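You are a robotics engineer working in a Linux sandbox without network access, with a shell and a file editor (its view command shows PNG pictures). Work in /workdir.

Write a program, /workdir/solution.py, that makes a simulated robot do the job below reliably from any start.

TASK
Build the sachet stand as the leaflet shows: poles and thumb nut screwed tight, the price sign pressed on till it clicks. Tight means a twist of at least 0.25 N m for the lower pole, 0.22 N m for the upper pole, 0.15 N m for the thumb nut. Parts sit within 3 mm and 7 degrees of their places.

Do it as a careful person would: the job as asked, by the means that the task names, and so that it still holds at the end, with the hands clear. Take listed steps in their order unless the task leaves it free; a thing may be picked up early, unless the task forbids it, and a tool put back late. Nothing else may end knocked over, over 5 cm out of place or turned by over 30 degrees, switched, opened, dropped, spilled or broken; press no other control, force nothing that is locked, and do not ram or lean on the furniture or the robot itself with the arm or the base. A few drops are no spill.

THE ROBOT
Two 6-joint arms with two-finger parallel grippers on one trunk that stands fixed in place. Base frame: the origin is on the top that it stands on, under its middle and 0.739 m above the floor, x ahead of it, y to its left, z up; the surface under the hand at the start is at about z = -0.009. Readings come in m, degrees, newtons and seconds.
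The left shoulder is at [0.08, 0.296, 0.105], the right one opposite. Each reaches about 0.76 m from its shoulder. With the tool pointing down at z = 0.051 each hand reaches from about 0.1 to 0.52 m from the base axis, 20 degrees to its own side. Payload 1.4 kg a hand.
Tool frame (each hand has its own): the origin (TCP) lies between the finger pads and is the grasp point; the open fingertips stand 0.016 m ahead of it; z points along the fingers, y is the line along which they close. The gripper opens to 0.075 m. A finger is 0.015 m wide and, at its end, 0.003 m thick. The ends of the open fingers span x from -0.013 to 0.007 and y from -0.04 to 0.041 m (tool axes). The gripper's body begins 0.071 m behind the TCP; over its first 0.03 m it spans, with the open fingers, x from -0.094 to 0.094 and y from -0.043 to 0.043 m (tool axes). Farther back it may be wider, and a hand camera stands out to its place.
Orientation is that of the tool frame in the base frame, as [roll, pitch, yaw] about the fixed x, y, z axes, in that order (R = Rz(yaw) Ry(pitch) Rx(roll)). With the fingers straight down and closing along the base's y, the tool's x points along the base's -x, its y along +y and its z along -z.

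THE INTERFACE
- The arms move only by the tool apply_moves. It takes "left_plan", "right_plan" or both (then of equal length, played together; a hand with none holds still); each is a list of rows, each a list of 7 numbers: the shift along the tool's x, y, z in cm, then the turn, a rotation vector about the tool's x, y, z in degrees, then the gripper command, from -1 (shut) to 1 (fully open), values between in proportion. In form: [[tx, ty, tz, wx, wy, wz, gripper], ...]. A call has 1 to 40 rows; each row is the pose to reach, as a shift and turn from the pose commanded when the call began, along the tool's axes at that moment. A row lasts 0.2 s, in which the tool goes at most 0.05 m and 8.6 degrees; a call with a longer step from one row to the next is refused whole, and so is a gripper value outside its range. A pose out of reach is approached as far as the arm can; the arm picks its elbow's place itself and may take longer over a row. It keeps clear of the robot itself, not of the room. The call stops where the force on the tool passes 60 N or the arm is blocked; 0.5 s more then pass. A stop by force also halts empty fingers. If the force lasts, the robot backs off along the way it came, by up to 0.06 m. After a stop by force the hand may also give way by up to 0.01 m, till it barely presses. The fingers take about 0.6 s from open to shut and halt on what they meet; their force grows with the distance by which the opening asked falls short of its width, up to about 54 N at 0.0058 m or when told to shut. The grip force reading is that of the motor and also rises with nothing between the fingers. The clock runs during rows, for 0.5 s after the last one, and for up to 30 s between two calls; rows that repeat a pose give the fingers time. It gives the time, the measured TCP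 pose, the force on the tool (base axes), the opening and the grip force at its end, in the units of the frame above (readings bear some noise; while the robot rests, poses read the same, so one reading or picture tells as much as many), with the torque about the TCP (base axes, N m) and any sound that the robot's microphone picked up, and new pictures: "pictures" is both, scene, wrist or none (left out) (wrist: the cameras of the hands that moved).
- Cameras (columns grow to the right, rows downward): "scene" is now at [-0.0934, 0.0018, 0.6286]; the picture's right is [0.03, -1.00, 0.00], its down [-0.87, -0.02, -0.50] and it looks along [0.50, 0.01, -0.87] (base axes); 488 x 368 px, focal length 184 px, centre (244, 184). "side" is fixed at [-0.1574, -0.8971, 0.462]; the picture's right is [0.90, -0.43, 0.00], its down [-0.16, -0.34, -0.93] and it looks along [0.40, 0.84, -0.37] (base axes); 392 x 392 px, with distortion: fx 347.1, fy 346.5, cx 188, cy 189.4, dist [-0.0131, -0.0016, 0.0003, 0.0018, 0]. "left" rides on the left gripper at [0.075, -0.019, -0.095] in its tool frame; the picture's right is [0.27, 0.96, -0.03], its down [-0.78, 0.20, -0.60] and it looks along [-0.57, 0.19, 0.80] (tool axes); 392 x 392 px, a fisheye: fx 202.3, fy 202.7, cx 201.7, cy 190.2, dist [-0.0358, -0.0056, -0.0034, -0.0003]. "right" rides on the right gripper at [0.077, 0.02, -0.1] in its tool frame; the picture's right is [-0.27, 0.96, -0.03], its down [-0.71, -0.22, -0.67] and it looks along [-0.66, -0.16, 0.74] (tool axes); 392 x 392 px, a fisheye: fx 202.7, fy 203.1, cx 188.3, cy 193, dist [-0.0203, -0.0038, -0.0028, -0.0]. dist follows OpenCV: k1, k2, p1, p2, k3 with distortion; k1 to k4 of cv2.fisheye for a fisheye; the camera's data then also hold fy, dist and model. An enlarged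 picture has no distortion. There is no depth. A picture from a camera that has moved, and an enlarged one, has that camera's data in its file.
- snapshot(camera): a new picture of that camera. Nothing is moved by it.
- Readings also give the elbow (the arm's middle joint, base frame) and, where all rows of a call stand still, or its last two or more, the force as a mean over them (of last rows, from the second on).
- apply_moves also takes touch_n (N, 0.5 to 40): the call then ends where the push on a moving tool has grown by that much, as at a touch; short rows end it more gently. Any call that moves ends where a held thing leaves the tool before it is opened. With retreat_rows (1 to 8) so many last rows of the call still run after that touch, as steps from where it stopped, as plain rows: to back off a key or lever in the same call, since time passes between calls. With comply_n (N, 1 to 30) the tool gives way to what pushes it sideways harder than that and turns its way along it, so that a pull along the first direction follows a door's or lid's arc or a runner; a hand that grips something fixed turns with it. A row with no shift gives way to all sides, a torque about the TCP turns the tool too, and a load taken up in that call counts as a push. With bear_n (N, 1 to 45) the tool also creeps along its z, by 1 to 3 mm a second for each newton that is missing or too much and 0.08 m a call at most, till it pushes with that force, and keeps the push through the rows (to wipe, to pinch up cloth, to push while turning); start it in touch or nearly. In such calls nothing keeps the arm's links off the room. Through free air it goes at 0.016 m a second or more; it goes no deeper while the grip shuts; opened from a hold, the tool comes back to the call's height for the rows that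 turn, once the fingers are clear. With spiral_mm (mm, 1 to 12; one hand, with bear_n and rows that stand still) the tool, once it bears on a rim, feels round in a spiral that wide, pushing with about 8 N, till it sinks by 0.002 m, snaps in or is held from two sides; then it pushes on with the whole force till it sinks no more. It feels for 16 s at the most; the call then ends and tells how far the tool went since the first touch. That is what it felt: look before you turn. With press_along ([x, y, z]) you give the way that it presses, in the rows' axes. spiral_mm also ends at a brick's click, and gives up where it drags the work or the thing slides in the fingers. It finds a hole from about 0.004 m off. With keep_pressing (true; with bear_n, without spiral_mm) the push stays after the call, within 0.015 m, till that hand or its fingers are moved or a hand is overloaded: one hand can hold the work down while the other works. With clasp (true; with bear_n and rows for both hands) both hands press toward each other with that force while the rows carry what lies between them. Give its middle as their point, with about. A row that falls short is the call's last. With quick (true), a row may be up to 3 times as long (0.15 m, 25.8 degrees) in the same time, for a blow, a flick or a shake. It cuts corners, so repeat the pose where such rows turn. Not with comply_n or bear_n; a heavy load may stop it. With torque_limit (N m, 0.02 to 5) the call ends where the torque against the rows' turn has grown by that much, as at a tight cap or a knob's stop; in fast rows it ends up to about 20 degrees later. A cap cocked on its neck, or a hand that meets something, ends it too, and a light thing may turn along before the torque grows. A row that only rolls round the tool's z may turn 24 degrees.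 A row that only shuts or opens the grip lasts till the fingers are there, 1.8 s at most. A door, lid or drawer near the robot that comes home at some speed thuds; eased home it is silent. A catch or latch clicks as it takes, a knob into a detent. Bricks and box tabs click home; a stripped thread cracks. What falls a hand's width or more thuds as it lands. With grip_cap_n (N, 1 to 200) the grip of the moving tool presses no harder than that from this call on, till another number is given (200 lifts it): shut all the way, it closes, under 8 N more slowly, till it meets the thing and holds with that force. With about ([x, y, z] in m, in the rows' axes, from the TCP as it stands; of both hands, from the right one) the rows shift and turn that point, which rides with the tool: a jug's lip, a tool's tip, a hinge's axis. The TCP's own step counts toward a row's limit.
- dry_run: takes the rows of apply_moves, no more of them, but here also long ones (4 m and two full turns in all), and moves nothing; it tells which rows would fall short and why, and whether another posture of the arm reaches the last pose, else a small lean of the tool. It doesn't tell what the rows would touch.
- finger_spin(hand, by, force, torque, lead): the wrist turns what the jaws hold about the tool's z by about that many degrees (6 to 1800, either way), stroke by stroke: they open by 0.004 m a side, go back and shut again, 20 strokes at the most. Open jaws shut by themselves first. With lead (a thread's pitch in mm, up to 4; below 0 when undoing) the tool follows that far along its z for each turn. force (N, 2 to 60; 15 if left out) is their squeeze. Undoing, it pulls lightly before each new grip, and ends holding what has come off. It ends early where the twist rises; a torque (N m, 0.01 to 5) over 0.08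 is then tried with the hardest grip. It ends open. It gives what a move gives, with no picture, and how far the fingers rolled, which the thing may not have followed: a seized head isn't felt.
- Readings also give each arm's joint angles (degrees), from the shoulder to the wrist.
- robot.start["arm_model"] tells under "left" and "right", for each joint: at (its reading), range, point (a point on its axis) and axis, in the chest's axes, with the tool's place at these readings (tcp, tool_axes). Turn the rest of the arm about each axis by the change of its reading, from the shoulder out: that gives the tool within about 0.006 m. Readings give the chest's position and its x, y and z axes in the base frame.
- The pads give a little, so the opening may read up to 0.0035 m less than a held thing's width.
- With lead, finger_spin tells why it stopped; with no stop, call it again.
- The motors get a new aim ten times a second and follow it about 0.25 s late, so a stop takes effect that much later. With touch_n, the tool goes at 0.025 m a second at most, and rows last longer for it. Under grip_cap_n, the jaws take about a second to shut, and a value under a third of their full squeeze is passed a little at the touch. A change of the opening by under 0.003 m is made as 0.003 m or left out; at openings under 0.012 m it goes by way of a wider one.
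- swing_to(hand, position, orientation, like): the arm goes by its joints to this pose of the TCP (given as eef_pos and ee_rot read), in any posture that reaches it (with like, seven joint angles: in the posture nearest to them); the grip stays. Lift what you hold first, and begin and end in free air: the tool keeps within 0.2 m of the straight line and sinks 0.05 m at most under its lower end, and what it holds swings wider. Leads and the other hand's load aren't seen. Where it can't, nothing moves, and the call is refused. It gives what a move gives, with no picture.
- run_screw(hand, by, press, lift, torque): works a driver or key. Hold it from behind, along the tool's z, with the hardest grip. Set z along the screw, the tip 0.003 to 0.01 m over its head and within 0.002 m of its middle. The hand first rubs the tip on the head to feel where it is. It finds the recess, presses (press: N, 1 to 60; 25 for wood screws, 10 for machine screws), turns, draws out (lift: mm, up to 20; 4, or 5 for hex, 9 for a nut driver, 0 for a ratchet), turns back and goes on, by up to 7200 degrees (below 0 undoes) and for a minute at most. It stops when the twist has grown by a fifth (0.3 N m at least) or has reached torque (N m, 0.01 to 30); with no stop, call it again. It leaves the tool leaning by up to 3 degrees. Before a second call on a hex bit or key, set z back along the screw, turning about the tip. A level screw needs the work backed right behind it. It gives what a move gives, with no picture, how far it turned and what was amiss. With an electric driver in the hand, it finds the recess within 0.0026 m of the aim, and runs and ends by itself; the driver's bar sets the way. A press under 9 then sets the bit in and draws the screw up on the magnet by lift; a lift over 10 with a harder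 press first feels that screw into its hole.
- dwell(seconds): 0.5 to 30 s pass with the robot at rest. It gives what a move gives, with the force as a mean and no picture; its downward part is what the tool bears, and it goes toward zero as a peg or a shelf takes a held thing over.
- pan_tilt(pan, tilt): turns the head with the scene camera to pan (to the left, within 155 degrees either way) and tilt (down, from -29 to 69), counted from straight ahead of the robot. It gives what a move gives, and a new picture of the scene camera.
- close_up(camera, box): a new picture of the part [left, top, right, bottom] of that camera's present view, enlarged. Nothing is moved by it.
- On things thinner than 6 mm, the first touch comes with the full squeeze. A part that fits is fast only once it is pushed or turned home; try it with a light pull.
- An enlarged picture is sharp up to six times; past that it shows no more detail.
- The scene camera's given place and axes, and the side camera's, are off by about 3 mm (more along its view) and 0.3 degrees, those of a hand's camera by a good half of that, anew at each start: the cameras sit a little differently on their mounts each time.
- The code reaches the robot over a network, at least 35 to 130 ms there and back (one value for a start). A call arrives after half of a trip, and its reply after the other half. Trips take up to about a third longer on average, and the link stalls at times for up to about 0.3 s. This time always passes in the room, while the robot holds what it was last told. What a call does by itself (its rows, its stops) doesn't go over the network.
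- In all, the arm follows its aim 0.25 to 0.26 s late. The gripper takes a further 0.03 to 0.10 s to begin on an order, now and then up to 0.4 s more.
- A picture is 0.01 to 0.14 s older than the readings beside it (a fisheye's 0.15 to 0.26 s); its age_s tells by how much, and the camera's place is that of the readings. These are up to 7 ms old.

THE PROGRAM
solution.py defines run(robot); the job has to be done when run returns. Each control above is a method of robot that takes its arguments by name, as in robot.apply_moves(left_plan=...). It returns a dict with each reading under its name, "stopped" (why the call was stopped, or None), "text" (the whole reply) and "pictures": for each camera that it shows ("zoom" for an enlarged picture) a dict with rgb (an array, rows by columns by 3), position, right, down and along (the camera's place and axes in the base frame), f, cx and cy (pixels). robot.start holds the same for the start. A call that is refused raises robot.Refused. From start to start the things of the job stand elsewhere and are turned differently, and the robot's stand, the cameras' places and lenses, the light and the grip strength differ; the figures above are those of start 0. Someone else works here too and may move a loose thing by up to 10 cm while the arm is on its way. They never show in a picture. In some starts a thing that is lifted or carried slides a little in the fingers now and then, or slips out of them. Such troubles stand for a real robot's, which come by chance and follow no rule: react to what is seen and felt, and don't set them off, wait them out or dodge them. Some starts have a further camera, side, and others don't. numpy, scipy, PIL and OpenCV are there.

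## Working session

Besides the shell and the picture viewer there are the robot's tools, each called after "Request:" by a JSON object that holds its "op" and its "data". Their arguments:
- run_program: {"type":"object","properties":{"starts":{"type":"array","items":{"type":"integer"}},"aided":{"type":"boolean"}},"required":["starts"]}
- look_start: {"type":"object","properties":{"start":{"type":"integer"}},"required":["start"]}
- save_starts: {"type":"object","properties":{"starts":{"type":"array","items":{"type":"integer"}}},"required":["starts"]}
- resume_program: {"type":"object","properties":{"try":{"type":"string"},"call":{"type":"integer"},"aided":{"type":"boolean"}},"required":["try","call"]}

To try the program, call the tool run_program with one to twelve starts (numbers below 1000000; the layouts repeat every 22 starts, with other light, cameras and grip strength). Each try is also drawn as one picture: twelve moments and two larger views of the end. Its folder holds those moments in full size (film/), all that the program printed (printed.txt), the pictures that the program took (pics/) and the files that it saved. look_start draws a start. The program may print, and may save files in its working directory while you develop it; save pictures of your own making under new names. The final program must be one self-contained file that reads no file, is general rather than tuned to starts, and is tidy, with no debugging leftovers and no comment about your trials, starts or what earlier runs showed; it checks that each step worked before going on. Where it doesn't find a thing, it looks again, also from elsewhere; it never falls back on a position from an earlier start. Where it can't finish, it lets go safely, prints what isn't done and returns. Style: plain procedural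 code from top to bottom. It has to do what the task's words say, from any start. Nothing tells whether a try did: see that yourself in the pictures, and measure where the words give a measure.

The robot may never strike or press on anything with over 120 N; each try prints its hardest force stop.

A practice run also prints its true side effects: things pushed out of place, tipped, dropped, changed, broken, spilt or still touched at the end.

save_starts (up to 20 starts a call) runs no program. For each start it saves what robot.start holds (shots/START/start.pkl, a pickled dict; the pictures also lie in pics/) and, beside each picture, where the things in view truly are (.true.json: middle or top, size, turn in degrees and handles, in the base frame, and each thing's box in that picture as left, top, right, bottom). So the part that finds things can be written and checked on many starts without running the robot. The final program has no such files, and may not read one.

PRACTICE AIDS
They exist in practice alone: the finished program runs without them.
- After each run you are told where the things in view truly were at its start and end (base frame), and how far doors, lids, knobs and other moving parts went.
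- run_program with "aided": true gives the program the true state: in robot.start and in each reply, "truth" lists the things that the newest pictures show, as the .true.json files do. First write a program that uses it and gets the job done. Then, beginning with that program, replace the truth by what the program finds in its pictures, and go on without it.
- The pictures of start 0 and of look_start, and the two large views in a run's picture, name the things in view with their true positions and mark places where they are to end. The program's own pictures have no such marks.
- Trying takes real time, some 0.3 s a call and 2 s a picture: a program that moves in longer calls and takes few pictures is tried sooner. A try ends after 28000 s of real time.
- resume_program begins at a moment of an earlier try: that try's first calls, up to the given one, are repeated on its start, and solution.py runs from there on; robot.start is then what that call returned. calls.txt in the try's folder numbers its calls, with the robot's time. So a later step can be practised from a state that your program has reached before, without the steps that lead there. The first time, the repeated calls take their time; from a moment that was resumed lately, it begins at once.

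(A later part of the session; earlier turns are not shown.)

```bash
cd /workdir && cat src/a_head.py src/b_geometry.py src/c_estimate.py
```

```text
"""Builds the sachet stand: collar, two poles, hub, six hooks, cover, thumb nut and price sign.

One Kalman filter holds the poses of all parts together with the errors of both arms and of the cameras.
It is fed by fitting the parts' outlines to enlarged pictures. Poses are 4 x 4 matrices in metres,
joint angles are in degrees, and the drawings of the parts and of the arm are in millimetres.
"""
import itertools
from types import SimpleNamespace as Record

import cv2
import numpy as np
from scipy.linalg import block_diag
from scipy.spatial import ConvexHull
from scipy.spatial.transform import Rotation

MM, DEG = 0.001, np.pi / 180
inverse, norm = np.linalg.inv, np.linalg.norm
W = Record()


# ---------------------------------------------------------------- geometry

def shift(x, y, z):
    T = np.eye(4)
    T[:3, 3] = x, y, z
    return T


def turn(axis, degrees):
    """Rotation about "x", "y" or "z"; an array of angles gives an array of poses."""
    angle = np.radians(degrees)
    i = "xyz".index(axis)
    j, k = (i + 1) % 3, (i + 2) % 3
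    T = np.zeros(np.shape(angle) + (4, 4))
    T[..., i, i] = T[..., 3, 3] = 1
    T[..., j, j] = T[..., k, k] = np.cos(angle)
    T[..., k, j], T[..., j, k] = np.sin(angle), -np.sin(angle)
    return T


def pose_from(position, rotation):
    T = shift(*position)
    T[:3, :3] = rotation.as_matrix()
    return T


def carry(T, points):
    return points @ np.swapaxes(T[..., :3, :3], -1, -2) + T[..., None, :3, 3]


def nudged(T, step):
    """T shifted by step[:3] and turned about its own origin by step[3:], both in its parent's axes."""
    moved = shift(*(T[:3, 3] + step[:3]))
    moved[:3, :3] = cv2.Rodrigues(np.array(step[3:6], float))[0] @ T[:3, :3]
    return moved


def gap(A, B):
    """The step that nudges A onto B."""
    return np.r_[B[:3, 3] - A[:3, 3], Rotation.from_matrix(B[:3, :3] @ A[:3, :3].T).as_rotvec()]


def heading(vector):
    return np.degrees(np.arctan2(vector[1], vector[0]))


def wrapped(degrees, period=360):
    return (degrees + period / 2) % period - period / 2


def solid(points, turned=False):
    """The convex body round the points (mm): its corners, its planes and its bounds."""
    corners = np.array(points, float) * MM
    return Record(corners=corners, planes=np.unique(ConvexHull(corners).equations.round(6), axis=0), turned=turned,
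                  middle=(corners.min(0) + corners.max(0)) / 2, half=np.ptp(corners, axis=0) / 2)


def ring(radius, z, sides=48):
    angles = np.arange(sides + 1) * 2 * np.pi / sides
    return np.c_[radius * np.cos(angles), radius * np.sin(angles), np.full(sides + 1, z)]


def lathe(*profile, sides=48):
    return solid(np.vstack([ring(radius, z, sides)[1:] for radius, z in profile]), turned=True)


def disc(radius, low, high, bevel=0.0, sides=48):
    return lathe((radius - bevel, low), (radius, low + bevel), (radius, high - bevel), (radius - bevel, high), sides=sides)


def block(xs, ys, zs, bevel=0.0):
    corners = np.array(list(itertools.product(xs, ys, zs)), float)
    inward = bevel * np.sign(corners.mean(0) - corners)
    return solid(np.vstack([corners + inward * (1 - keep) for keep in np.eye(3)]))


# ---------------------------------------------------------------- the arms

JOINT_RANGE = np.array([[-148, -88, 2, -88, -88, -118], [148, 118, 175, 88, 88, 118]])


def link_poses(base, q):
    """Turret, upper arm, forearm, wrist, neck and tool for the joint angles q (one set or many)."""
    turret = base @ turn("z", q[..., 0])
    upper = turret @ shift(0.02, 0, 0.105) @ turn("y", q[..., 1])
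    fore = upper @ shift(0, 0, 0.264) @ turn("y", q[..., 2] - 90)
    wrist = fore @ shift(0.245, 0, 0.06) @ turn("y", q[..., 3] - 90)
    neck = wrist @ shift(0, 0, -0.074) @ turn("x", q[..., 4])
    tool = neck @ turn("z", q[..., 5]) @ shift(-0.044, 0, -0.1663) @ turn("y", 180)
    return turret, upper, fore, wrist, neck, tool


def joint_axes(links):
    """The six joints' directions and a point on each."""
    frames = [(links[k], axis) for k, axis in ((0, 2), (1, 1), (2, 1), (3, 1), (4, 0), (4, 2))]
    return np.array([T[:3, axis] for T, axis in frames]), np.array([T[:3, 3] for T, _ in frames])


def joints_for(base, T):
    """Joint angles that put the tool at T (one pose or many); NaN where it is out of reach."""
    T = inverse(base) @ T
    neck = T[..., :3, 3] + T[..., :3, :3] @ [-0.044, 0, -0.1663]
    swing = np.degrees(np.arctan2(neck[..., 1], neck[..., 0]))
    M = turn("z", -swing) @ T @ turn("y", 180)
    pitch = np.arctan2(M[..., 0, 2], M[..., 2, 2])
    out = np.hypot(neck[..., 0], neck[..., 1]) + 0.074 * np.sin(pitch) - 0.02
    up = neck[..., 2] + 0.074 * np.cos(pitch) - 0.105
    upper, fore = 0.264, np.hypot(0.245, 0.06)
    cosine = (out ** 2 + up ** 2 - upper ** 2 - fore ** 2) / (2 * upper * fore)
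    bend = np.arccos(np.where(np.abs(cosine) <= 1, cosine, np.nan))
    shoulder = np.arctan2(out, up) - np.arctan2(fore * np.sin(bend), upper + fore * np.cos(bend))
    elbow = bend + np.arctan2(0.06, 0.245)
    lean, roll = np.arcsin(np.clip(-M[..., 1, 2], -1, 1)), np.arctan2(M[..., 1, 0], M[..., 1, 1])
    return np.degrees(np.stack([swing * DEG, shoulder, elbow, pitch - shoulder - elbow + np.pi, lean, roll], -1))


def joint_margin(q):
    """Degrees left to the nearest joint stop; negative beyond one or out of reach."""
    return np.nan_to_num(np.minimum(q - JOINT_RANGE[0], JOINT_RANGE[1] - q).min(-1), nan=-99)


def hand_solids(opening, margin):
    """Fingers and gripper body in the tool frame, for an opening and a margin in mm."""
    side = [(7, 16, 3), (-6, 16, 3), (-19, 0, 5), (-35, -20, 9), (-55, -40, 14), (7, -40, 18), (-85, -62, 22), (7, -62, 22)]
    fingers = [solid([(x + np.sign(x) * margin, sign * (opening / 2 + y), z + margin)
                      for x, z, thick in side for y in (-margin, thick + margin)]) for sign in (1, -1)]
    return fingers + [block((-95, 8 + margin), (-60, 60), (-85, -62))]


# ---------------------------------------------------------------- the kit

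def kind(colour, solids, marks=(), bulk=()):
    """A part's drawing. The marks are edges within its upward faces; the bulk takes room but shows no useful edges."""
    corners = np.vstack([s.corners for s in solids])
    middle = (corners.min(0) + corners.max(0)) / 2
    return Record(colour=colour, solids=solids, bodies=[*solids, *bulk], marks=[np.array(line, float) * MM for line in marks],
                  corners=corners, middle=middle, radius=norm(corners - middle, axis=1).max(), height=corners[:, 2].max())


T_SLOT = np.array([(28.7, -4.05), (23.8, -4.05), (23.8, -6.85), (15.3, -6.85), (15.3, 6.85), (23.8, 6.85), (23.8, 4.05), (28.7, 4.05)])
HUB_TOP = np.vstack([np.c_[T_SLOT, np.full(8, 22)], ring(29, 22)[2:7]])
HUES = {"red": (-2, 26), "yellow": (45, 24), "green": (130, 45), "blue": (220, 30)}
KINDS = {
    "foot": kind("white", [lathe((3.85, 32), (3.85, 40), (2.95, 42)), disc(5, 31.4, 32)], bulk=[disc(70, 0, 18), disc(5, 18, 32)]),
    "collar": kind("red", [disc(21, 0, 14, 0.85)], [ring(5.45, 14)]),
    "lower pole": kind("steel", [lathe((12.5, 0), (12.5, 72.9), (11.4, 74)), lathe((3.85, 74), (3.85, 82), (2.95, 84))], [ring(11.4, 74)]),
    "upper pole": kind("steel", [lathe((12.5, 0), (12.5, 73.1), (11.6, 74)), lathe((6.25, 74), (6.25, 104.1), (5.8, 104.6)),
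                                 lathe((3.3, 104.6), (3.3, 125), (2.95, 126.7))], [ring(11.6, 74)]),
    "hub": kind("blue", [disc(29, 0, 22)], [ring(6.8, 22), *carry(turn("z", np.arange(6) * 60), HUB_TOP)]),
    "hook": kind("yellow", [block((-4, 4), (-6.6, 6.6), (0, 17.8), 0.4), block((0, 70), (-3.75, 3.75), (0, 17.8), 0.4),
                            block((63.5, 70), (-3.75, 3.75), (10, 26.5), 0.4)]),
    "cover": kind("green", [disc(29, 0, 8, 0.85)], [ring(6.8, 8)]),
    "nut": kind("yellow", [disc(14, 0, 12, 0.5, 12)], [ring(4.4, 12)]),
    "sign": kind("red", [lathe((21.5, 0), (22.2, 0.7), (22.2, 31.1), (20.3, 33))]),
}


# ---------------------------------------------------------------- the estimate

def spread(shift_mm, turn_deg):
    """Standard deviations of a pose, each given as one number or as three."""
    return np.r_[np.broadcast_to(shift_mm, 3) * MM, np.broadcast_to(turn_deg, 3) * DEG]


def add_unknowns(sigmas):
    first = len(W.x)
    W.x, W.P = np.r_[W.x, np.zeros(len(sigmas))], block_diag(W.P, np.diag(np.square(sigmas)))
    return slice(first, len(W.x))


def add_frame(parent, pose, sigmas, **more):
    """A frame with an uncertain pose in its parent, which is another frame, an arm's tool or None (the base)."""
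    W.frames.append(Record(parent=parent, pose=pose, slot=add_unknowns(sigmas), **more))
    return W.frames[-1]


def is_arm(frame):
    return hasattr(frame, "camera")


def size():
    """How large the kit is against its drawings."""
    return 1 + W.x[0]


def joint_errors(arm, q):
    """Matrix that turns the state into the joints' errors: offset, sag under load, backlash and a loose rest."""
    links = link_poses(arm.nominal, q)
    hand = links[5][:3, 3] + links[5][:3, :3] @ [-0.044, 0, -0.11]
    axes, pivots = joint_axes(links)
    E = np.zeros((6, len(W.x)))
    E[:, arm.offset] = E[:, arm.loose] = np.eye(6)
    E[:, arm.sag] = np.diag(np.cross(hand - pivots, axes)[:, 2])
    E[:, arm.backlash] = np.diag(arm.sense)
    return E


def locate(frame):
    """A frame's pose in the base frame, and its twist about the base's origin per unit of the state."""
    if frame is None:
        return np.eye(4), np.zeros((6, len(W.x)))
    if is_arm(frame):
        E = joint_errors(frame, frame.q)
        base, J = locate(frame.base)
        links = link_poses(base, frame.q + E @ W.x)
        axes, pivots = joint_axes(links)
        return links[5], J + np.c_[np.cross(pivots, axes), axes].T @ E * DEG
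    above, J = locate(frame.parent)
    T, R = above @ frame.pose, above[:3, :3]
    J[:, frame.slot] += np.block([[R, np.cross(T[:3, 3], R.T).T], [np.zeros((3, 3)), R]])
    return T, J


def where(frame):
    return locate(frame)[0]


def relation(frame, viewer):
    """The pose of a frame as another sees it, and the nudge of that pose per unit of the state."""
    (T, J), (V, K) = locate(frame), locate(viewer)
    J -= K
    J[:3] += np.cross(J[3:].T, T[:3, 3]).T
    return inverse(V) @ T, np.r_[V[:3, :3].T @ J[:3], V[:3, :3].T @ J[3:]]


def doubt(frame, viewer):
    H = relation(frame, viewer)[1]
    return np.sqrt(np.abs(np.diag(H @ W.P @ H.T)))


def surprise(H, misfit):
    """Squared Mahalanobis length of a measurement whose rows have unit noise."""
    return misfit @ np.linalg.solve(H @ W.P @ H.T + np.eye(len(H)), misfit)


def absorb(H, misfit):
    """Kalman update with a measurement whose rows have unit noise."""
    gain = np.linalg.solve(H @ W.P @ H.T + np.eye(len(H)), H @ W.P).T
    keep = np.eye(len(W.x)) - gain @ H
    W.x, W.P = W.x + gain @ misfit, keep @ W.P @ keep.T + gain @ gain.T
    for frame in W.frames:
        frame.pose, W.x[frame.slot] = nudged(frame.pose, W.x[frame.slot]), 0


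def slack(frame, sigmas):
    """Covariance of a move by these sigmas; what a hand holds turns about the fingertips."""
    root = np.diag(sigmas)
    if is_arm(frame.parent):
        root[:3, 3:] = np.cross(root[3:, 3:], frame.pose[:3, 3]).T
    return root @ root.T


def loosen(frame, sigmas):
    W.P[frame.slot, frame.slot] += slack(frame, sigmas)


def reset(frame, parent, pose, sigmas):
    frame.parent, frame.pose = parent, pose
    W.P[frame.slot] = W.P[:, frame.slot] = 0
    loosen(frame, sigmas)


def attach(frame, parent, sigmas):
    """From now on the frame rides on this parent; it may have moved by the sigmas in the change."""
    frame.pose, H = relation(frame, parent)
    F = np.eye(len(W.x))
    F[frame.slot] = H
    frame.parent, W.P = parent, F @ W.P @ F.T
    loosen(frame, sigmas)


def note_joints(arm, q):
    """Take a new reading of the joints; what was known of the looseness of a joint fades as it turns."""
    moved = q - arm.q
    arm.q, arm.sense = q, np.clip(arm.sense + moved / 0.3, -1, 1)
    keep = np.ones(len(W.x))
    keep[arm.loose] = np.exp(-np.sqrt(np.abs(moved) / 25))
    W.x, W.P = W.x * keep, W.P * np.outer(keep, keep)
    W.P[arm.loose, arm.loose] += np.diag((1 - keep[arm.loose] ** 2) * LOOSE ** 2)


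LOOSE = np.array([0.08, 0.09, 0.09, 0.12, 0.12, 0.12])


def read_pose(reply, name):
    return pose_from(reply[name + "_eef_pos"], Rotation.from_euler("xyz", reply[name + "_ee_rot"], degrees=True))


def lens_pose(picture):
    return pose_from(picture["position"], Rotation.from_matrix(np.c_[picture["right"], picture["down"], picture["along"]]))


def begin(robot):
    """Set up the estimate from the first readings."""
    W.robot, W.reply, W.frames, W.parts, W.arms, W.scenery = robot, robot.start, [], [], [], []
    W.x, W.P, W.random = np.zeros(1), np.array([[0.04 ** 2]]), np.random.default_rng(0)
    W.table = add_frame(None, shift(0, 0, -0.005), spread((0, 0, 7), 0))
    pictures = robot.start["pictures"]
    W.head = add_frame(None, lens_pose(pictures["scene"]), spread(0, 0))
    W.scene = add_frame(W.head, np.eye(4), spread((3, 3, 5), 0.3), name="scene")
    for name, side in (("left", 1), ("right", -1)):
        arm = Record(name=name, side=side, nominal=shift(0.06, 0.3 * side, 0), aim=read_pose(robot.start, name),
                     sense=np.zeros(6), drag=np.zeros((2, 6)), grip=1.0, gripped=1.0, barred=[], opening=robot.start[name + "_grip_width"],
                     offset=add_unknowns([1.3, 1.2, 1.2, 3, 3, 3]), sag=add_unknowns([0, 1, 1, 1.3, 1.3, 1.3]),
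                     backlash=add_unknowns([0.07] * 6), loose=add_unknowns(LOOSE))
        W.x[arm.sag], W.x[arm.backlash] = [0, 1.2, 0.6, 2.2, 2.2, 2.2], -0.1
        arm.q = joints_for(arm.nominal, arm.aim)
        arm.base = add_frame(None, arm.nominal, spread((9, 7, 5), 0.5))
        arm.camera = add_frame(arm, inverse(arm.aim) @ lens_pose(pictures[name]), spread(2, 0.2), name=name)
        W.arms.append(arm)
    for camera in (W.scene, W.arms[0].camera, W.arms[1].camera):
        camera.lens = pictures[camera.name]
```

```bash
cd /workdir && cat src/d_vision.py; cat dev/wrap.py dev/hx.py dev/e2.py; cat dv
```

```text
# ---------------------------------------------------------------- seeing

def developed(camera, picture):
    """An enlarged picture with its colour cast taken out."""
    rgb = picture["rgb"].astype(np.float32)
    grey = rgb[::4, ::4].reshape(-1, 3)
    grey = grey[(grey.min(1) > np.maximum(40, 0.68 * grey.max(1))) & (grey.max(1) < 240)]
    if len(grey) > 100:
        rgb *= np.median(grey.mean(1, keepdims=True) / grey, axis=0)
    return Record(camera=camera, rgb=rgb, f=picture["f"], centre=np.array([picture["cx"], picture["cy"]]) - 0.5, slopes={})


def pixels_of(view, points):
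    return view.centre + view.f * points[:, :2] / np.maximum(points[:, 2:], 0.01)


def rays_of(view, pixels):
    return np.c_[(pixels - view.centre) / view.f, np.ones(len(pixels))]


def lens_pixels(camera, points):
    """Where points, given in a camera's axes, lie in its whole picture."""
    lens, flat = camera.lens, np.maximum(np.hypot(points[:, 0], points[:, 1]), 1e-9)
    angle = np.minimum(np.arctan2(flat, points[:, 2]), 1.45)
    if lens.get("model") == "fisheye":
        out = angle * (1 + sum(k * angle ** (2 * n + 2) for n, k in enumerate(lens["dist"])))
    else:
        out = np.tan(angle)
    return [lens["cx"], lens["cy"]] + lens["f"] * points[:, :2] * (out / flat)[:, None]


def tint(rgb, colour):
    """How strongly each pixel has the colour, from 0 to about 1, whatever its brightness."""
    hue, saturation, value = cv2.split(cv2.cvtColor(rgb, cv2.COLOR_RGB2HSV))
    middle, width = HUES[colour]
    return saturation * value / (value + 25) * np.clip((width - np.abs(wrapped(hue - middle))) / 8, 0, 1)


def slopes(view, colour, shrink):
    """Downhill gradient of a colour's tint, or else of the brightness without its soft shades, in the picture made smaller."""
    key = colour if colour in HUES else "grey", shrink
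    if key not in view.slopes:
        rgb = cv2.resize(view.rgb, None, fx=1 / shrink, fy=1 / shrink, interpolation=cv2.INTER_AREA)
        rgb = cv2.GaussianBlur(rgb, (0, 0), 0.9)
        level = tint(rgb, colour) if colour in HUES else np.log(rgb.mean(2) + 25)
        slope = np.dstack([cv2.Sobel(level, -1, 1, 0), cv2.Sobel(level, -1, 0, 1)]) / -8
        if colour not in HUES:
            soft = cv2.GaussianBlur(slope, (0, 0), 3)
            slope -= np.clip(soft, np.minimum(slope, 0), np.maximum(slope, 0))
        view.slopes[key] = slope
    return view.slopes[key]


def response(view, edges, pixels, shrink):
    """Slope across each edge at its pixels (edges x tries x 2), and how much that looks like the edge (0 to 1)."""
    at = ((pixels + 0.5) / shrink - 0.5).astype(np.float32)
    slope = cv2.remap(slopes(view, edges.colour, shrink), at, None, cv2.INTER_LINEAR)
    if edges.mark.any():
        slope[edges.mark] = cv2.remap(slopes(view, "grey", shrink), at[edges.mark], None, cv2.INTER_LINEAR)
    across = slope[..., 0] * edges.normal[:, :1] + slope[..., 1] * edges.normal[:, 1:]
    falling, rising = {"white": (1, 0.5), "steel": (1, 1)}.get(edges.colour, (1, 0))
    weight = np.where(edges.mark[:, None], 1, np.where(across > 0, falling, rising)).astype(np.float32)
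    floor = np.where(edges.mark | (edges.colour not in HUES), 0.005, 0.03).astype(np.float32)[:, None]
    return np.abs(across) * weight, weight * (across ** 2 / (slope[..., 0] ** 2 + slope[..., 1] ** 2 + floor ** 2)) ** 1.5


def scaled(T):
    return T @ np.diag([size(), size(), size(), 1])


def entry_depth(planes, rays):
    """Depth at which each ray from the origin enters a convex body; infinite where it misses."""
    slope = rays @ planes[:, :3].T
    depth = -planes[:, 3] / np.where(slope == 0, 1e-12, slope)
    enters, leaves = np.where(slope < 0, depth, 0).max(1), np.where(slope >= 0, depth, np.inf).min(1)
    return np.where(enters < leaves, enters, np.inf)


def screens(camera, part, seen_at):
    """What could hide the part from the camera: (planes in the camera's axes, whether it has the part's colour)."""
    eye = inverse(where(camera))
    bodies = [(scaled(where(other)), other.kind.bodies, other.kind.colour == part.kind.colour)
              for other in W.parts if other is not part and other.found]
    for arm in W.arms:
        links = link_poses(arm.base.pose, true_joints(arm, arm.q))
        bodies.append((links[5], hand_solids(round(arm.opening / MM), 1.5 if camera is arm.camera else 3), False))
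        if camera is not arm.camera:
            bodies += [(links[k], [body], False) for k, body in ARM_SOLIDS]
    middle = carry(seen_at, part.kind.middle[None])[0]
    half = 1.5 * part.kind.radius * norm(middle) / middle[2] ** 2
    found = []
    for T, solids, alike in bodies:
        for body in solids:
            corners = carry(eye @ T, body.corners)
            off = corners[:, :2] / np.maximum(corners[:, 2:], 0.001) - middle[:2] / middle[2]
            if (off.min(0) < half).all() and (off.max(0) > -half).all():
                found.append((body.planes @ inverse(eye @ T), alike))
    return found


def outline(view, shape, T, hiding, count):
    """About so many points on the visible edges of a shape that has the pose T in the camera's axes."""
    X, lines, owners = scaled(T), [], []
    for k, body in enumerate(shape.solids):
        corners = carry(X, body.corners)
        order = cv2.convexHull(pixels_of(view, corners).astype(np.float32), returnPoints=False)[:, 0]
        lines.append(corners[np.r_[order, order[0]]])
        owners += [k] * len(order)
    if T[:3, 2] @ carry(X, np.array([[0, 0, shape.height]]))[0] < -0.25 * norm(T[:3, 3]):
        lines += [carry(X, mark) for mark in shape.marks]
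        owners += [-1] * sum(len(mark) - 1 for mark in shape.marks)
    starts, ends = np.vstack([line[:-1] for line in lines]), np.vstack([line[1:] for line in lines])
    along = pixels_of(view, ends) - pixels_of(view, starts)
    length = norm(along, axis=1) + 1e-9
    marks = np.interp((np.arange(count) + 0.5) / count * length.sum(), np.r_[0, length.cumsum()], np.arange(len(length) + 1))
    k = marks.astype(int)
    points = starts[k] + (marks - k)[:, None] * (ends[k] - starts[k])
    normal, owner = along[k] @ [[0, -1], [1, 0]] / length[k, None], np.array(owners)[k]
    pixels = pixels_of(view, points)
    beside = rays_of(view, pixels + normal * (0.3 * MM * view.f / points[:, 2:]))
    own = np.ones(count, bool)
    for k, body in enumerate(shape.solids):
        depth = entry_depth(body.planes @ inverse(X), beside)
        alike = (owner >= 0) & (shape.colour in HUES)
        own &= (owner == k) | np.where(alike, np.isinf(depth), depth > points[:, 2] - 1.5 * MM)
    shown = own & ((pixels > 3) & (pixels < np.array(view.rgb.shape[1::-1]) - 4)).all(1)
    for planes, alike in hiding:
        depth = entry_depth(planes, beside)
        shown &= np.isinf(depth) if alike else depth > points[:, 2] - 1.5 * MM
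    return Record(points=points[shown], pixels=pixels[shown], normal=normal[shown].astype(np.float32),
                  mark=owner[shown] < 0, colour=shape.colour, share=shown.sum() / max(own.sum(), 1), whole=own.sum())


def best_shift(view, edges, covariance):
    """The shift in the picture, within three standard deviations, that lays the edges best on it, and its score."""
    reach = 3 * np.sqrt(np.diag(covariance))
    shrink = int(np.clip(reach.max() / 20, 1, max(1, np.ptp(edges.pixels, axis=0).max() / 25)))
    steps = [np.arange(-n, n + 1) * 1.5 * shrink for n in np.minimum(reach / (1.5 * shrink), 60).astype(int)]
    shifts = np.stack(np.meshgrid(*steps), -1).reshape(-1, 2)
    distance = ((shifts @ inverse(covariance)) * shifts).sum(1)
    shifts, distance = shifts[distance <= 9], distance[distance <= 9]
    score = response(view, edges, edges.pixels[:, None] + shifts, shrink)[1].mean(0) * (1 - 0.015 * distance)
    return shifts[score.argmax()], score.max()


def edge_rates(view, edges, origin):
    """Pixels by which each edge moves outward per nudge of its part, per change of size and per bloom of the outline."""
    points, normal = edges.points, edges.normal
    push = np.c_[normal, -(normal * points[:, :2]).sum(1) / points[:, 2]] * view.f / points[:, 2:]
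    return np.c_[push, np.cross(points - origin, push), (push * (points - origin)).sum(1) / size(), ~edges.mark]


def fit_edges(view, shape, T, covariance, hiding, window):
    """Pull a shape from the pose T onto the picture's edges, held by the covariance of its pose and size."""
    sizes, axes = np.linalg.eigh(block_diag(covariance, 0.7 ** 2))
    root, step, offsets = axes * np.sqrt(np.maximum(sizes, 0)), np.zeros(8), np.arange(-9, 10)
    for width in (window, max(window / 2, 2.5), 2.5, 1.5):
        pose, shrink, taken = nudged(T, step), max(1, round(width / 3)), np.r_[step[:6], 0, 0]
        edges = outline(view, shape, pose, hiding, 200)
        if len(edges.points) < 12:
            return None
        rates = edge_rates(view, edges, pose[:3, 3])
        tries = (rates @ (step - taken))[:, None] + offsets * shrink
        slope, like = response(view, edges, edges.pixels[:, None] + edges.normal[:, None] * tries[..., None], shrink)
        before, here, after = slope[:, :-2], slope[:, 1:-1], slope[:, 2:]
        like = like[:, 1:-1] * ((here >= before) & (here > after)) * np.sqrt(here / (slope.max(1, keepdims=True) + 1e-6))
        peaks = tries[:, 1:-1] + shrink * np.clip((after - before) / np.maximum(4 * here - 2 * before - 2 * after, 1e-6), -1, 1)
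        for narrow in (1, 0.8, 0.65, 0.5):
            weights = like * np.exp(-0.5 * ((peaks - (rates @ (step - taken))[:, None]) / (width * narrow)) ** 2)
            misfit, weight = peaks[np.arange(len(peaks)), weights.argmax(1)], weights.max(1)
            noise = np.hypot(0.4, 0.1 * MM * view.f / edges.points[:, 2].mean()) * np.sqrt(edges.whole / 16)
            A = rates @ root * np.sqrt(weight)[:, None] / noise
            step = root @ np.linalg.solve(A.T @ A + np.eye(8), A.T @ ((misfit + rates @ taken) * np.sqrt(weight) / noise))
    rows = np.c_[rates[:, [7]], rates[:, :7], misfit + rates[:, :6] @ (taken - step)[:6]] * np.sqrt(weight)[:, None] / noise
    rows = np.linalg.qr(np.r_[rows, np.eye(9)[:1] / 0.7], mode="r")[1:8, 1:]
    return Record(pose=nudged(T, step), rates=rows[:, :7], misfit=rows[:, 7], support=weight.mean(), share=edges.share,
                  edges=edges, weight=weight, found=edges.pixels + edges.normal * misfit[:, None])


def with_size(H):
    return np.r_[H, np.eye(1, len(W.x))]


def match(view, part, play, draws=0):
    """Fit a part that may have moved by its play, from its estimated pose and so many others near that."""
    T, H = relation(part, view.camera)
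    H = with_size(H)
    covariance = 2 * H @ W.P @ H.T + H[:, part.slot] @ slack(part, play) @ H[:, part.slot].T
    covariance += np.diag(np.r_[spread(0.3, 0.3), 0] ** 2)
    middle = carry(scaled(T), part.kind.middle[None])
    if middle[0, 2] < 0.03:
        return None
    hiding = screens(view.camera, part, T)
    cross = Record(points=np.repeat(middle, 2, 0), normal=np.eye(2), mark=np.ones(2, bool))
    rates = edge_rates(view, cross, T[:3, 3])[:, :7]
    scatter = rates @ covariance @ rates.T + np.eye(2)
    gain = covariance @ rates.T @ inverse(scatter)
    steps = np.random.default_rng(0).multivariate_normal(np.zeros(7), covariance, draws + 1, check_valid="ignore")
    steps[0], starts = 0, []
    for step in steps - steps @ rates.T @ gain.T:
        edges = outline(view, part.kind, nudged(T, step), hiding, 90)
        if len(edges.points) >= 8:
            moved, score = best_shift(view, edges, scatter)
            starts.append((score * edges.share ** 0.3, nudged(T, step + gain @ moved)))
    starts.sort(key=lambda start: -start[0])
    window = np.clip(np.sqrt(scatter.trace()) / 2, 3, 9)
    fits = [fit_edges(view, part.kind, pose, covariance, hiding, window) for _, pose in starts[:3]]
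    return max(filter(None, fits), key=lambda fit: fit.support * fit.share ** 0.3, default=None)


def measurement(camera, part, fit):
    """A fit as rows for the Kalman filter."""
    T, H = relation(part, camera)
    blur = fit.rates[:, :6] * spread(0.1 + 0.3 * norm(T[:3, 3]), 0.25)
    if part.kind.colour not in HUES:
        blur = np.c_[2 * blur, fit.rates[:, :3] @ carry(T, part.kind.middle[None])[0] * 0.02]
    whiten = inverse(np.linalg.cholesky(np.eye(7) + blur @ blur.T))
    return whiten @ fit.rates @ with_size(H), whiten @ (fit.misfit + fit.rates[:, :6] @ gap(T, fit.pose))


ARM_SOLIDS = [(0, block((-45, 60), (-45, 45), (0, 145))), (1, block((-40, 40), (-45, 45), (0, 305))),
              (2, block((-40, 280), (-42, 42), (-20, 100))), (3, block((-35, 85), (-35, 35), (-110, 35))),
              (5, block((-76, -12), (-32, 32), (-200, -85))), (5, block((-15, 105), (-35, 35), (-135, -95)))]
NEEDED = {"steel": 0.3, "white": 0.3, "blue": 0.38}


def judge(view, part, play=None, draws=0):
    """Measure a part in a picture. True if it is there, False if it is not, None if the picture can't tell."""
    play = part.play if play is None else play
    fit = match(view, part, play, draws)
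    if fit is None or fit.share < 0.25:
        return None
    if fit.support < NEEDED.get(part.kind.colour, 0.45):
        return False
    H, misfit = measurement(view.camera, part, fit)
    if surprise(H, misfit) > 22:
        before = W.P.copy()
        loosen(part, play)
        if surprise(H, misfit) > 45:
            W.P = before
            return False
    absorb(H, misfit)
    return True


def close_up(camera, points, margin):
    """An enlarged picture round points given in the camera's axes, or None if they are out of its view."""
    if np.median(points[:, 2] / norm(points, axis=1)) < 0.5:
        return None
    pixels, whole = lens_pixels(camera, points), np.array(camera.lens["rgb"].shape[1::-1])
    border = margin * camera.lens["f"] / norm(points.mean(0))
    middle, half = (pixels.min(0) + pixels.max(0)) / 2, np.maximum(np.ptp(pixels, axis=0) / 2 + border, whole / 12)
    if (middle < 0).any() or (middle > whole).any():
        return None
    box = np.r_[np.maximum(middle - half, 0), np.minimum(middle + half, whole)].astype(int).tolist()
    return developed(camera, W.robot.close_up(camera=camera.name, box=box)["pictures"]["zoom"])


def in_sight(camera, part):
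    """The share of a part's edges that nothing known hides from the camera."""
    T = relation(part, camera)[0]
    middle = carry(scaled(T), part.kind.middle[None])[0]
    if middle[2] < 0.5 * norm(middle):
        return 0
    blank = Record(f=200, centre=np.array([350, 350]), rgb=np.empty((700, 700, 0)))
    return outline(blank, part.kind, T, screens(camera, part, T), 60).share


def look(camera, part, play=None, draws=0):
    """Take a picture of a part and measure it; the answer is that of judge."""
    if in_sight(camera, part) < 0.25:
        return None
    margin = 3 * MM + 2.5 * max(doubt(part, camera)[:2].max(), (part.play if play is None else play)[:3].max())
    view = close_up(camera, carry(scaled(relation(part, camera)[0]), part.kind.corners), margin)
    return view and judge(view, part, play, draws)

# ======== development wrapper ========
import pickle as _pk, time as _time, traceback as _tb, os as _os
np.set_printoptions(precision=2, suppress=True, linewidth=170)
D = Record(calls=0, zooms=0, log=None, truth={}, fits=0, events=[], t0=_time.time())
NAMES={'stand foot':'foot','collar':'collar','slotted hub':'hub','hook arm':'hook','hub cover':'cover','lower pole':'lower pole','upper pole':'upper pole','thumb nut':'nut','price sign':'sign'}
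def dbg(*a):
    if D.log is None: D.log = open('dbg.txt', 'w')
    print('[%d]' % D.calls, *a, file=D.log, flush=True)
_STD = ('t:', 'left_', 'right_', 'chest', 'head', 'left joints', 'right joints')
class Spy:
    def __init__(self, robot):
        self._r, self.start, self.Refused = robot, robot.start, robot.Refused
    def __getattr__(self, name):
        def call(**kw):
            try: r = getattr(self._r, name)(**kw)
            except self.Refused as e:
                dbg('REFUSED', name, e); raise
            D.calls += 1; D.zooms += name == 'close_up'
            if name not in ('close_up', 'snapshot', 'dry_run'):
                h = kw.get('hand') or ('left' if 'left_plan' in kw else 'right')
                extra = [l for l in r['text'].split('\n') if not l.startswith(_STD)]
                dbg('  ', name, {k: (len(v) if 'plan' in k else np.round(v, 2).tolist() if not isinstance(v, str) else v) for k, v in kw.items()}, 't', r['t'], r[h + '_eef_pos'], 'F', r[h + '_contact_force'], 'M', r[h + '_ft_torque'], 'w', r[h + '_grip_width'], r[h + '_grip_force'], *extra)
                D.events.append(('move', D.calls, {k: v for k, v in r.items() if k not in ('pictures', 'text', 'truth')}, {a.name: a.aim for a in W.arms}, name, kw))
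            if r.get('truth'): D.last = r['truth']
            return r
        return call
_match = match
def match(view, part, play, draws=0):
    fit = _match(view, part, play, draws)
    if fit is None:
        dbg('fit', view.camera.name, part.name, None); return fit
    H, m = measurement(view.camera, part, fit)
    g = gap(relation(part, view.camera)[0], fit.pose)
    txt = '%s %s sup %.2f sh %.2f sur %.0f' % (view.camera.name, part.name, fit.support, fit.share, surprise(H, m))
    dbg('fit', txt, 'mm', np.round(g[:3] / MM, 1), 'deg', np.round(g[3:] / DEG, 1))
    D.events.append(('fit', D.calls, view.camera.name, [p is part for p in W.parts].index(True) if any(p is part for p in W.parts) else -1, fit.pose, fit.rates, fit.misfit, fit.support, fit.share, size(), D.zooms - 1, part.name))
    if view.rgb.shape[1] < 500:
        im = np.clip(view.rgb * 1.3, 0, 255).astype(np.uint8)[..., ::-1].copy()
        for u, w in zip(fit.edges.pixels, fit.weight):
            cv2.circle(im, tuple(np.round(u * 16).astype(int).tolist()), 12, (255, 255, 255) if w > 0.3 else (255, 0, 255), -1, cv2.LINE_AA, 4)
        cv2.putText(im, '%d %s' % (D.calls, txt), (2, 12), 0, 0.42, (0, 255, 255), 1, cv2.LINE_AA)
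        D.fits += 1; cv2.imwrite('fit_%04d_%03d.jpg' % (D.calls, D.fits % 1000), im)
    return fit
def checkpoint(name):
    robot, W.robot = W.robot, None
    _pk.dump((D.calls, dict(vars(W))), open('ck_%s.pkl' % name, 'wb')); W.robot = robot
    dbg('CHECKPOINT', name); print(name[:5], D.calls, end='; ')
def restore(robot, path):
    D.base, state = _pk.load(open(path, 'rb')); vars(W).update(state); W.robot = robot; D.calls = D.base
    for p in W.parts: p.kind = KINDS[p.name]
    for a in W.arms: a.gripped = a.grip; a.barred = getattr(a, 'barred', [])
    W.random = np.random.default_rng(0)
def truth(name=None, camera='scene'):
    T = W.robot.snapshot(camera=camera).get('truth', [])
    return [t for t in T if name is None or NAMES.get(t['name']) in name]
def tell(*names):
    for t in truth(names): dbg('TRUTH', t['name'], t['centre'], 'yaw', t['yaw'], 'tilt', t['tilt'], t['foot_top_z'])
def tpose(t, sc):
    k = KINDS[NAMES[t['name']]]; R = turn('z', t['yaw'])
    if t['tilt'] > 45: return shift(*t['centre'][:2], 0.0125 * sc) @ R @ turn('y', 90) @ shift(0, 0, -k.middle[2] * sc)
    return shift(*t['centre'][:2], 0) @ R @ shift(-k.middle[0] * sc, 0, 0)
def compare(T):
    for p in W.parts:
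        c = carry(scaled(where(p)), p.kind.middle[None])[0]
        t = min([t for t in T if NAMES.get(t['name']) == p.name], key=lambda t: norm(c - t['centre']), default=None)
        if t and p.found: dbg('CMP', p.name, np.round((c - t['centre']) / MM, 1), 'yaw %.0f/%.0f' % (heading(where(p)[:, 0]), t['yaw']), 'tilt', t['tilt'])
def aided_survey():
    for arm in W.arms:
        up = raised(arm, arm.q, 0.1)
        follow(arm, np.vstack([between(arm, arm.q, up, 0.03, 5), between(arm, up, lookout(arm), 0.03, 5)]))
    r = order('pan_tilt', pan=5, tilt=60); W.head.pose = lens_pose(r['pictures']['scene']); T = r['truth']
    sc = [t['size'][0] / 0.14 for t in T if t['name'] == 'stand foot'][0]
    for t in T:
        if t['name'] in NAMES: add_part(NAMES[t['name']], tpose(t, sc))
        elif 'leaflet' in t['name']: W.scenery.append((shift(*t['centre'][:2], 0.128) @ turn('z', t['yaw'] + 90) @ turn('y', 35), block((-5, 150), (-205, 205), (-160, 160))))
        else: W.scenery.append((shift(*t['centre'][:2], 0), disc(t['size'][0] * 500, 0, t['size'][2] * 1000)))
    for p in W.parts: look(W.scene, p, draws=6)
    for arm in W.arms:
        order('swing_to', hand=arm.name, position=arm.aim[:3, 3].tolist(), orientation=Rotation.from_matrix(arm.aim[:3, :3]).as_euler('xyz', degrees=True).tolist())
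    return T
_run = globals().get('run')
def run(robot):
    try: experiment(Spy(robot))
    except Exception: print(_tb.format_exc()[-200:]); dbg(_tb.format_exc())
    _pk.dump(D.events, open('events.pkl', 'wb')); print('calls', D.calls, 'real s', round(_time.time() - D.t0))
def over(arm, part, base, z, lift=0.012, az=None, seen=None):
    """bring the held part's origin over height z (mm) of base"""
    spins = turn('z', np.arange(0, 360, 10) if az is None else np.array(az))
    goal = lambda: where(base) @ up(z * MM * size()) @ spins @ inverse(part.pose)
    score = rate(arm, goal(), [base], None, (0, lift + 0.01)); k = score.argmax(); dbg('over', score.max(), k); assert score.max() > 0
    assert travel(arm, joints_for(arm.base.pose, up(lift + 0.01) @ goal()[k]))
    for h in (lift, 0.004):
        for c in (arm.camera, W.scene):
            for p in [part] + (seen or [base]): look(c, p)
        glide(arm, up(h) @ goal()[k], 0.003, rest=2); dbg('REL', rel(part, base), doubt(part, base) / spread(1, 1))
    for p in [part] + (seen or [base]): look(arm.camera, p)
    dbg('REL', rel(part, base))
    return lambda: goal()[k]
def rel(part, base):
    A, B = where(part), where(base)
    return np.round(np.r_[(A[:3, 3] - B[:3, 3]) / MM, (A[:2, 2] - B[:2, 2]) / DEG, wrapped(heading(A[:, 0]) - heading(B[:, 0]))], 1)
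def down_in_rows(arm):
    return (-where(arm)[2, :3]).tolist()
def sync(arm):
    arm.aim = read_pose(W.reply, arm.name)
    order('swing_to', hand=arm.name, position=arm.aim[:3, 3].tolist(), orientation=Rotation.from_matrix(arm.aim[:3, :3]).as_euler('xyz', degrees=True).tolist())
def lead(arm):
    return joints_for(arm.nominal, arm.aim) - arm.q
def prologue(robot):
    begin(robot); T = aided_survey()
    for arm in W.arms:
        calibrate(arm, 4); travel(arm, parking(arm))
    compare(T); dbg('size', size(), 'table', W.table.pose[2, 3]); checkpoint('cal')
AZ = range(0, 360, 10)
def search(part):
    dbg('SEARCH', part.name); print('search', part.name, end='; ')
    for a in W.arms: park(a)
    T = truth([part.name]); sc = size()
    T = [t for t in T if not any(p.found and p.name == part.name and norm(carry(scaled(where(p)), p.kind.middle[None])[0] - t['centre']) < 0.015 for p in W.parts)]
    if not T: return False
    reset(part, W.table, tpose(T[0], sc), spread((3, 3, 0.2), (0.1, 0.1, 4))); part.found = True; look(W.scene, part, draws=6); return True
def fetch0(arm, part, finals):
    assert fetch(arm, part, np.array(finals))
def fetch1(arm, part, finals):
    finals = np.array(finals)
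    for _ in range(4):
        sc = rate_grasps(arm, part, where(part), finals)[0]; dbg('direct', part.name, sc.max())
        if sc.max() > 2:
            assert pick(arm, part, finals[sc.argmax()]); dbg('INHAND', gap(np.eye(4), part.pose @ finals[sc.argmax()]) / spread(1, 1)); return
        t0 = _time.time(); score, mover, G, place = plan_transfer(part, arm, finals); dbg('transfer', score, mover.name, G[2, 2], place[:3, 3], place[2, 2], _time.time() - t0)
        if mover is not arm: travel(arm, parking(arm))
        assert pick(mover, part, G); tell(part.name); ok = set_down(mover, part, place); tell(part.name); assert ok
        if mover is not arm: travel(mover, parking(mover))
def experiment(robot):
    prologue(robot); foot = named('foot'); arm = min(W.arms, key=lambda a: norm((where(foot) - a.base.pose)[:2, 3]))
    for step, what in STEPS:
        for k in range(3):
            for a in W.arms: a.barred = []
            ok = step(arm, what); dbg('STEP', what, k, ok)
            if ok or what == 'sign': break
        checkpoint(str(what).replace(' ', '_')); assert ok
    for a in W.arms: park(a)
#!/bin/bash
# dv run from to [pattern]
f=$(ls -d /workdir/runs/$1*|head -1)/dbg.txt
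awk -v a=$2 -v b=$3 '{n=substr($1,2)+0; if ($1 ~ /^\[/) k=n; if (k>=a && k<=b) print}' $f | grep -E "${4:-.}" | sed -E "s/apply_moves \{'(l|r)[a-z]*_plan': /mv \1 /; s/  +/ /g; s/, /,/g; s/\[ /[/g; s/ \]/]/g; s/([^0-9])0\.([0-9])/\1.\2/g" | cut -c1-${5:-260}
```

Request:
{"op": "run_program", "data": {"starts": [0,6,2], "aided": true}}

```text
start 0: the program ran to its end; ended at 959 s after 642 calls; force stops 0; side effects: sachet arm2 is still touched; picture: runs/017_start0/film.png
truly, at the start (base frame, m): stand foot middle [0.367, -0.145, 0.012], turned 101.0 degrees; collar middle [0.339, 0.037, -0.002], turned -59.0 degrees; slotted hub middle [0.352, 0.192, 0.002], turned -12.0 degrees; hook arm middle [0.099, 0.002, 0.004], turned 108.0 degrees; hook arm middle [0.166, -0.24, 0.004], turned -36.0 degrees; hook arm middle [0.249, -0.004, 0.004], turned -110.0 degrees; hook arm middle [0.221, 0.103, 0.004], turned -138.0 degrees; hook arm middle [0.139, -0.024, 0.004], turned -87.0 degrees; hook arm middle [0.466, 0.037, 0.004], turned -115.0 degrees; hub cover middle [0.413, -0.403, -0.005], turned 106.0 degrees; lower pole middle [0.209, -0.133, 0.004], turned -123.0 degrees; upper pole middle [0.492, -0.244, 0.054], turned -118.0 degrees; thumb nut middle [0.262, -0.29, -0.003], turned 159.0 degrees; price sign middle [0.176, -0.353, 0.008], turned 105.0 degrees; rosette middle [0.347, -0.512, 0.0], turned -44.0 degrees; rosette middle [0.428, -0.551, 0.0], turned -125.0 degrees
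truly, at the end (base frame, m): stand foot middle [0.362, -0.145, 0.012], turned 92.0 degrees; collar middle [0.362, -0.145, 0.016], turned -92.0 degrees; slotted hub middle [0.362, -0.146, 0.181], turned -59.0 degrees; hook arm middle [0.099, 0.002, 0.004], turned 108.0 degrees; hook arm middle [0.166, -0.24, 0.004], turned -36.0 degrees; hook arm middle [0.352, 0.164, 0.034], turned -122.0 degrees; hook arm middle [0.221, 0.103, 0.004], turned -138.0 degrees; hook arm middle [0.139, -0.024, 0.004], turned -87.0 degrees; hook arm middle [0.466, 0.037, 0.004], turned -115.0 degrees; hub cover middle [0.413, -0.403, -0.005], turned 106.0 degrees; lower pole middle [0.362, -0.145, 0.065], turned 46.0 degrees; upper pole middle [0.362, -0.145, 0.159], turned 21.0 degrees; thumb nut middle [0.262, -0.29, -0.003], turned 159.0 degrees; price sign middle [0.176, -0.353, 0.008], turned 105.0 degrees; sachet stand leaflet middle [0.618, -0.019, 0.122], turned -102.0 degrees
cal 64; colla 98; lower 286; upper 391; hub 436; 1 642;      ~~~~~~~~~~^^^^^^^^^^^^
  File "solution.py", line 1699, in experiment
    checkpoint(str(what).replace(' ', '_')); assert ok
                                                    ^^
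AssertionError

calls 642 real s 905

start 6: the program ran to its end; ended at 920 s after 617 calls; force stops 0; side effects: sachet arm5 is still touched; picture: runs/017_start6/film.png
truly, at the start (base frame, m): stand foot middle [0.353, -0.087, 0.013], turned 174.0 degrees; collar middle [0.466, 0.035, -0.001], turned -162.0 degrees; slotted hub middle [0.168, -0.355, 0.003], turned 28.0 degrees; hook arm middle [0.165, 0.036, 0.005], turned 169.0 degrees; hook arm middle [0.204, -0.039, 0.005], turned 69.0 degrees; hook arm middle [0.452, -0.192, 0.005], turned -76.0 degrees; hook arm middle [0.179, 0.149, 0.005], turned 54.0 degrees; hook arm middle [0.324, 0.369, 0.005], turned -85.0 degrees; hook arm middle [0.361, 0.083, 0.005], turned -72.0 degrees; hub cover middle [0.221, -0.208, -0.005], turned 27.0 degrees; lower pole middle [0.437, 0.177, 0.004], turned 137.0 degrees; upper pole middle [0.368, -0.227, 0.059], turned -92.0 degrees; thumb nut middle [0.283, 0.107, -0.003], turned 143.0 degrees; price sign middle [0.517, 0.229, 0.009], turned -167.0 degrees; rosette middle [0.419, -0.432, -0.001], turned -60.0 degrees; rosette middle [0.254, -0.433, -0.001], turned -112.0 degrees
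truly, at the end (base frame, m): stand foot middle [0.35, -0.089, 0.013], turned 170.0 degrees; collar middle [0.35, -0.089, 0.018], turned 162.0 degrees; slotted hub middle [0.349, -0.088, 0.195], turned 8.0 degrees; hook arm middle [0.165, 0.036, 0.005], turned 169.0 degrees; hook arm middle [0.204, -0.039, 0.005], turned 69.0 degrees; hook arm middle [0.452, -0.192, 0.005], turned -76.0 degrees; hook arm middle [0.179, 0.149, 0.005], turned 54.0 degrees; hook arm middle [0.324, 0.369, 0.005], turned -85.0 degrees; hook arm middle [0.397, 0.158, 0.038], turned -130.0 degrees; hub cover middle [0.221, -0.208, -0.005], turned 27.0 degrees; lower pole middle [0.35, -0.089, 0.07], turned 138.0 degrees; upper pole middle [0.35, -0.089, 0.172], turned -179.0 degrees; thumb nut middle [0.283, 0.107, -0.003], turned 143.0 degrees; price sign middle [0.517, 0.229, 0.009], turned -167.0 degrees; sachet stand leaflet middle [0.621, -0.061, 0.118], turned -98.0 degrees
cal 64; colla 93; lower 228; upper 316; hub 391; 1 617;      ~~~~~~~~~~^^^^^^^^^^^^
  File "solution.py", line 1699, in experiment
    checkpoint(str(what).replace(' ', '_')); assert ok
                                                    ^^
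AssertionError

calls 617 real s 836

start 2: the program ran to its end; ended at 968 s after 644 calls; force stops 0; side effects: sachet arm4 is still touched; picture: runs/017_start2/film.png
truly, at the start (base frame, m): stand foot middle [0.371, 0.047, 0.012], turned -172.0 degrees; collar middle [0.151, 0.058, -0.002], turned 178.0 degrees; slotted hub middle [0.162, -0.141, 0.002], turned 58.0 degrees; hook arm middle [0.354, 0.425, 0.004], turned -123.0 degrees; hook arm middle [0.456, 0.203, 0.004], turned -83.0 degrees; hook arm middle [0.186, 0.465, 0.004], turned 78.0 degrees; hook arm middle [0.088, 0.146, 0.004], turned -147.0 degrees; hook arm middle [0.481, 0.333, 0.004], turned 88.0 degrees; hook arm middle [0.234, 0.256, 0.004], turned 121.0 degrees; hub cover middle [0.348, -0.164, -0.005], turned -125.0 degrees; lower pole middle [0.298, 0.254, 0.004], turned 91.0 degrees; upper pole middle [0.446, -0.1, 0.055], turned -101.0 degrees; thumb nut middle [0.368, 0.271, -0.003], turned 95.0 degrees; price sign middle [0.165, 0.384, 0.008], turned 168.0 degrees; rosette middle [0.329, -0.27, -0.001], turned -77.0 degrees; rosette middle [0.418, -0.366, -0.001], turned -63.0 degrees
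truly, at the end (base frame, m): stand foot middle [0.371, 0.047, 0.012], turned -173.0 degrees; collar middle [0.371, 0.047, 0.016], turned -149.0 degrees; slotted hub middle [0.371, 0.047, 0.184], turned 110.0 degrees; hook arm middle [0.319, 0.056, 0.19], turned 170.0 degrees; hook arm middle [0.456, 0.203, 0.004], turned -83.0 degrees; hook arm middle [0.186, 0.465, 0.004], turned 78.0 degrees; hook arm middle [0.088, 0.146, 0.004], turned -147.0 degrees; hook arm middle [0.246, -0.183, 0.04], turned 116.0 degrees; hook arm middle [0.234, 0.256, 0.004], turned 121.0 degrees; hub cover middle [0.348, -0.164, -0.005], turned -125.0 degrees; lower pole middle [0.371, 0.047, 0.066], turned 113.0 degrees; upper pole middle [0.371, 0.047, 0.162], turned 156.0 degrees; thumb nut middle [0.368, 0.271, -0.003], turned 95.0 degrees; price sign middle [0.165, 0.384, 0.008], turned 168.0 degrees; plug-in bulb middle [0.202, -0.28, -0.001], turned -44.0 degrees; rosette middle [0.329, -0.27, -0.001], turned -77.0 degrees
cal 60; colla 91; lower 252; upper 353; search hub; hub 407; 1 450; 2 644;      ~~~~~~~~~~^^^^^^^^^^^^
  File "solution.py", line 1699, in experiment
    checkpoint(str(what).replace(' ', '_')); assert ok
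                                                    ^^
AssertionError

calls 644 real s 959
```

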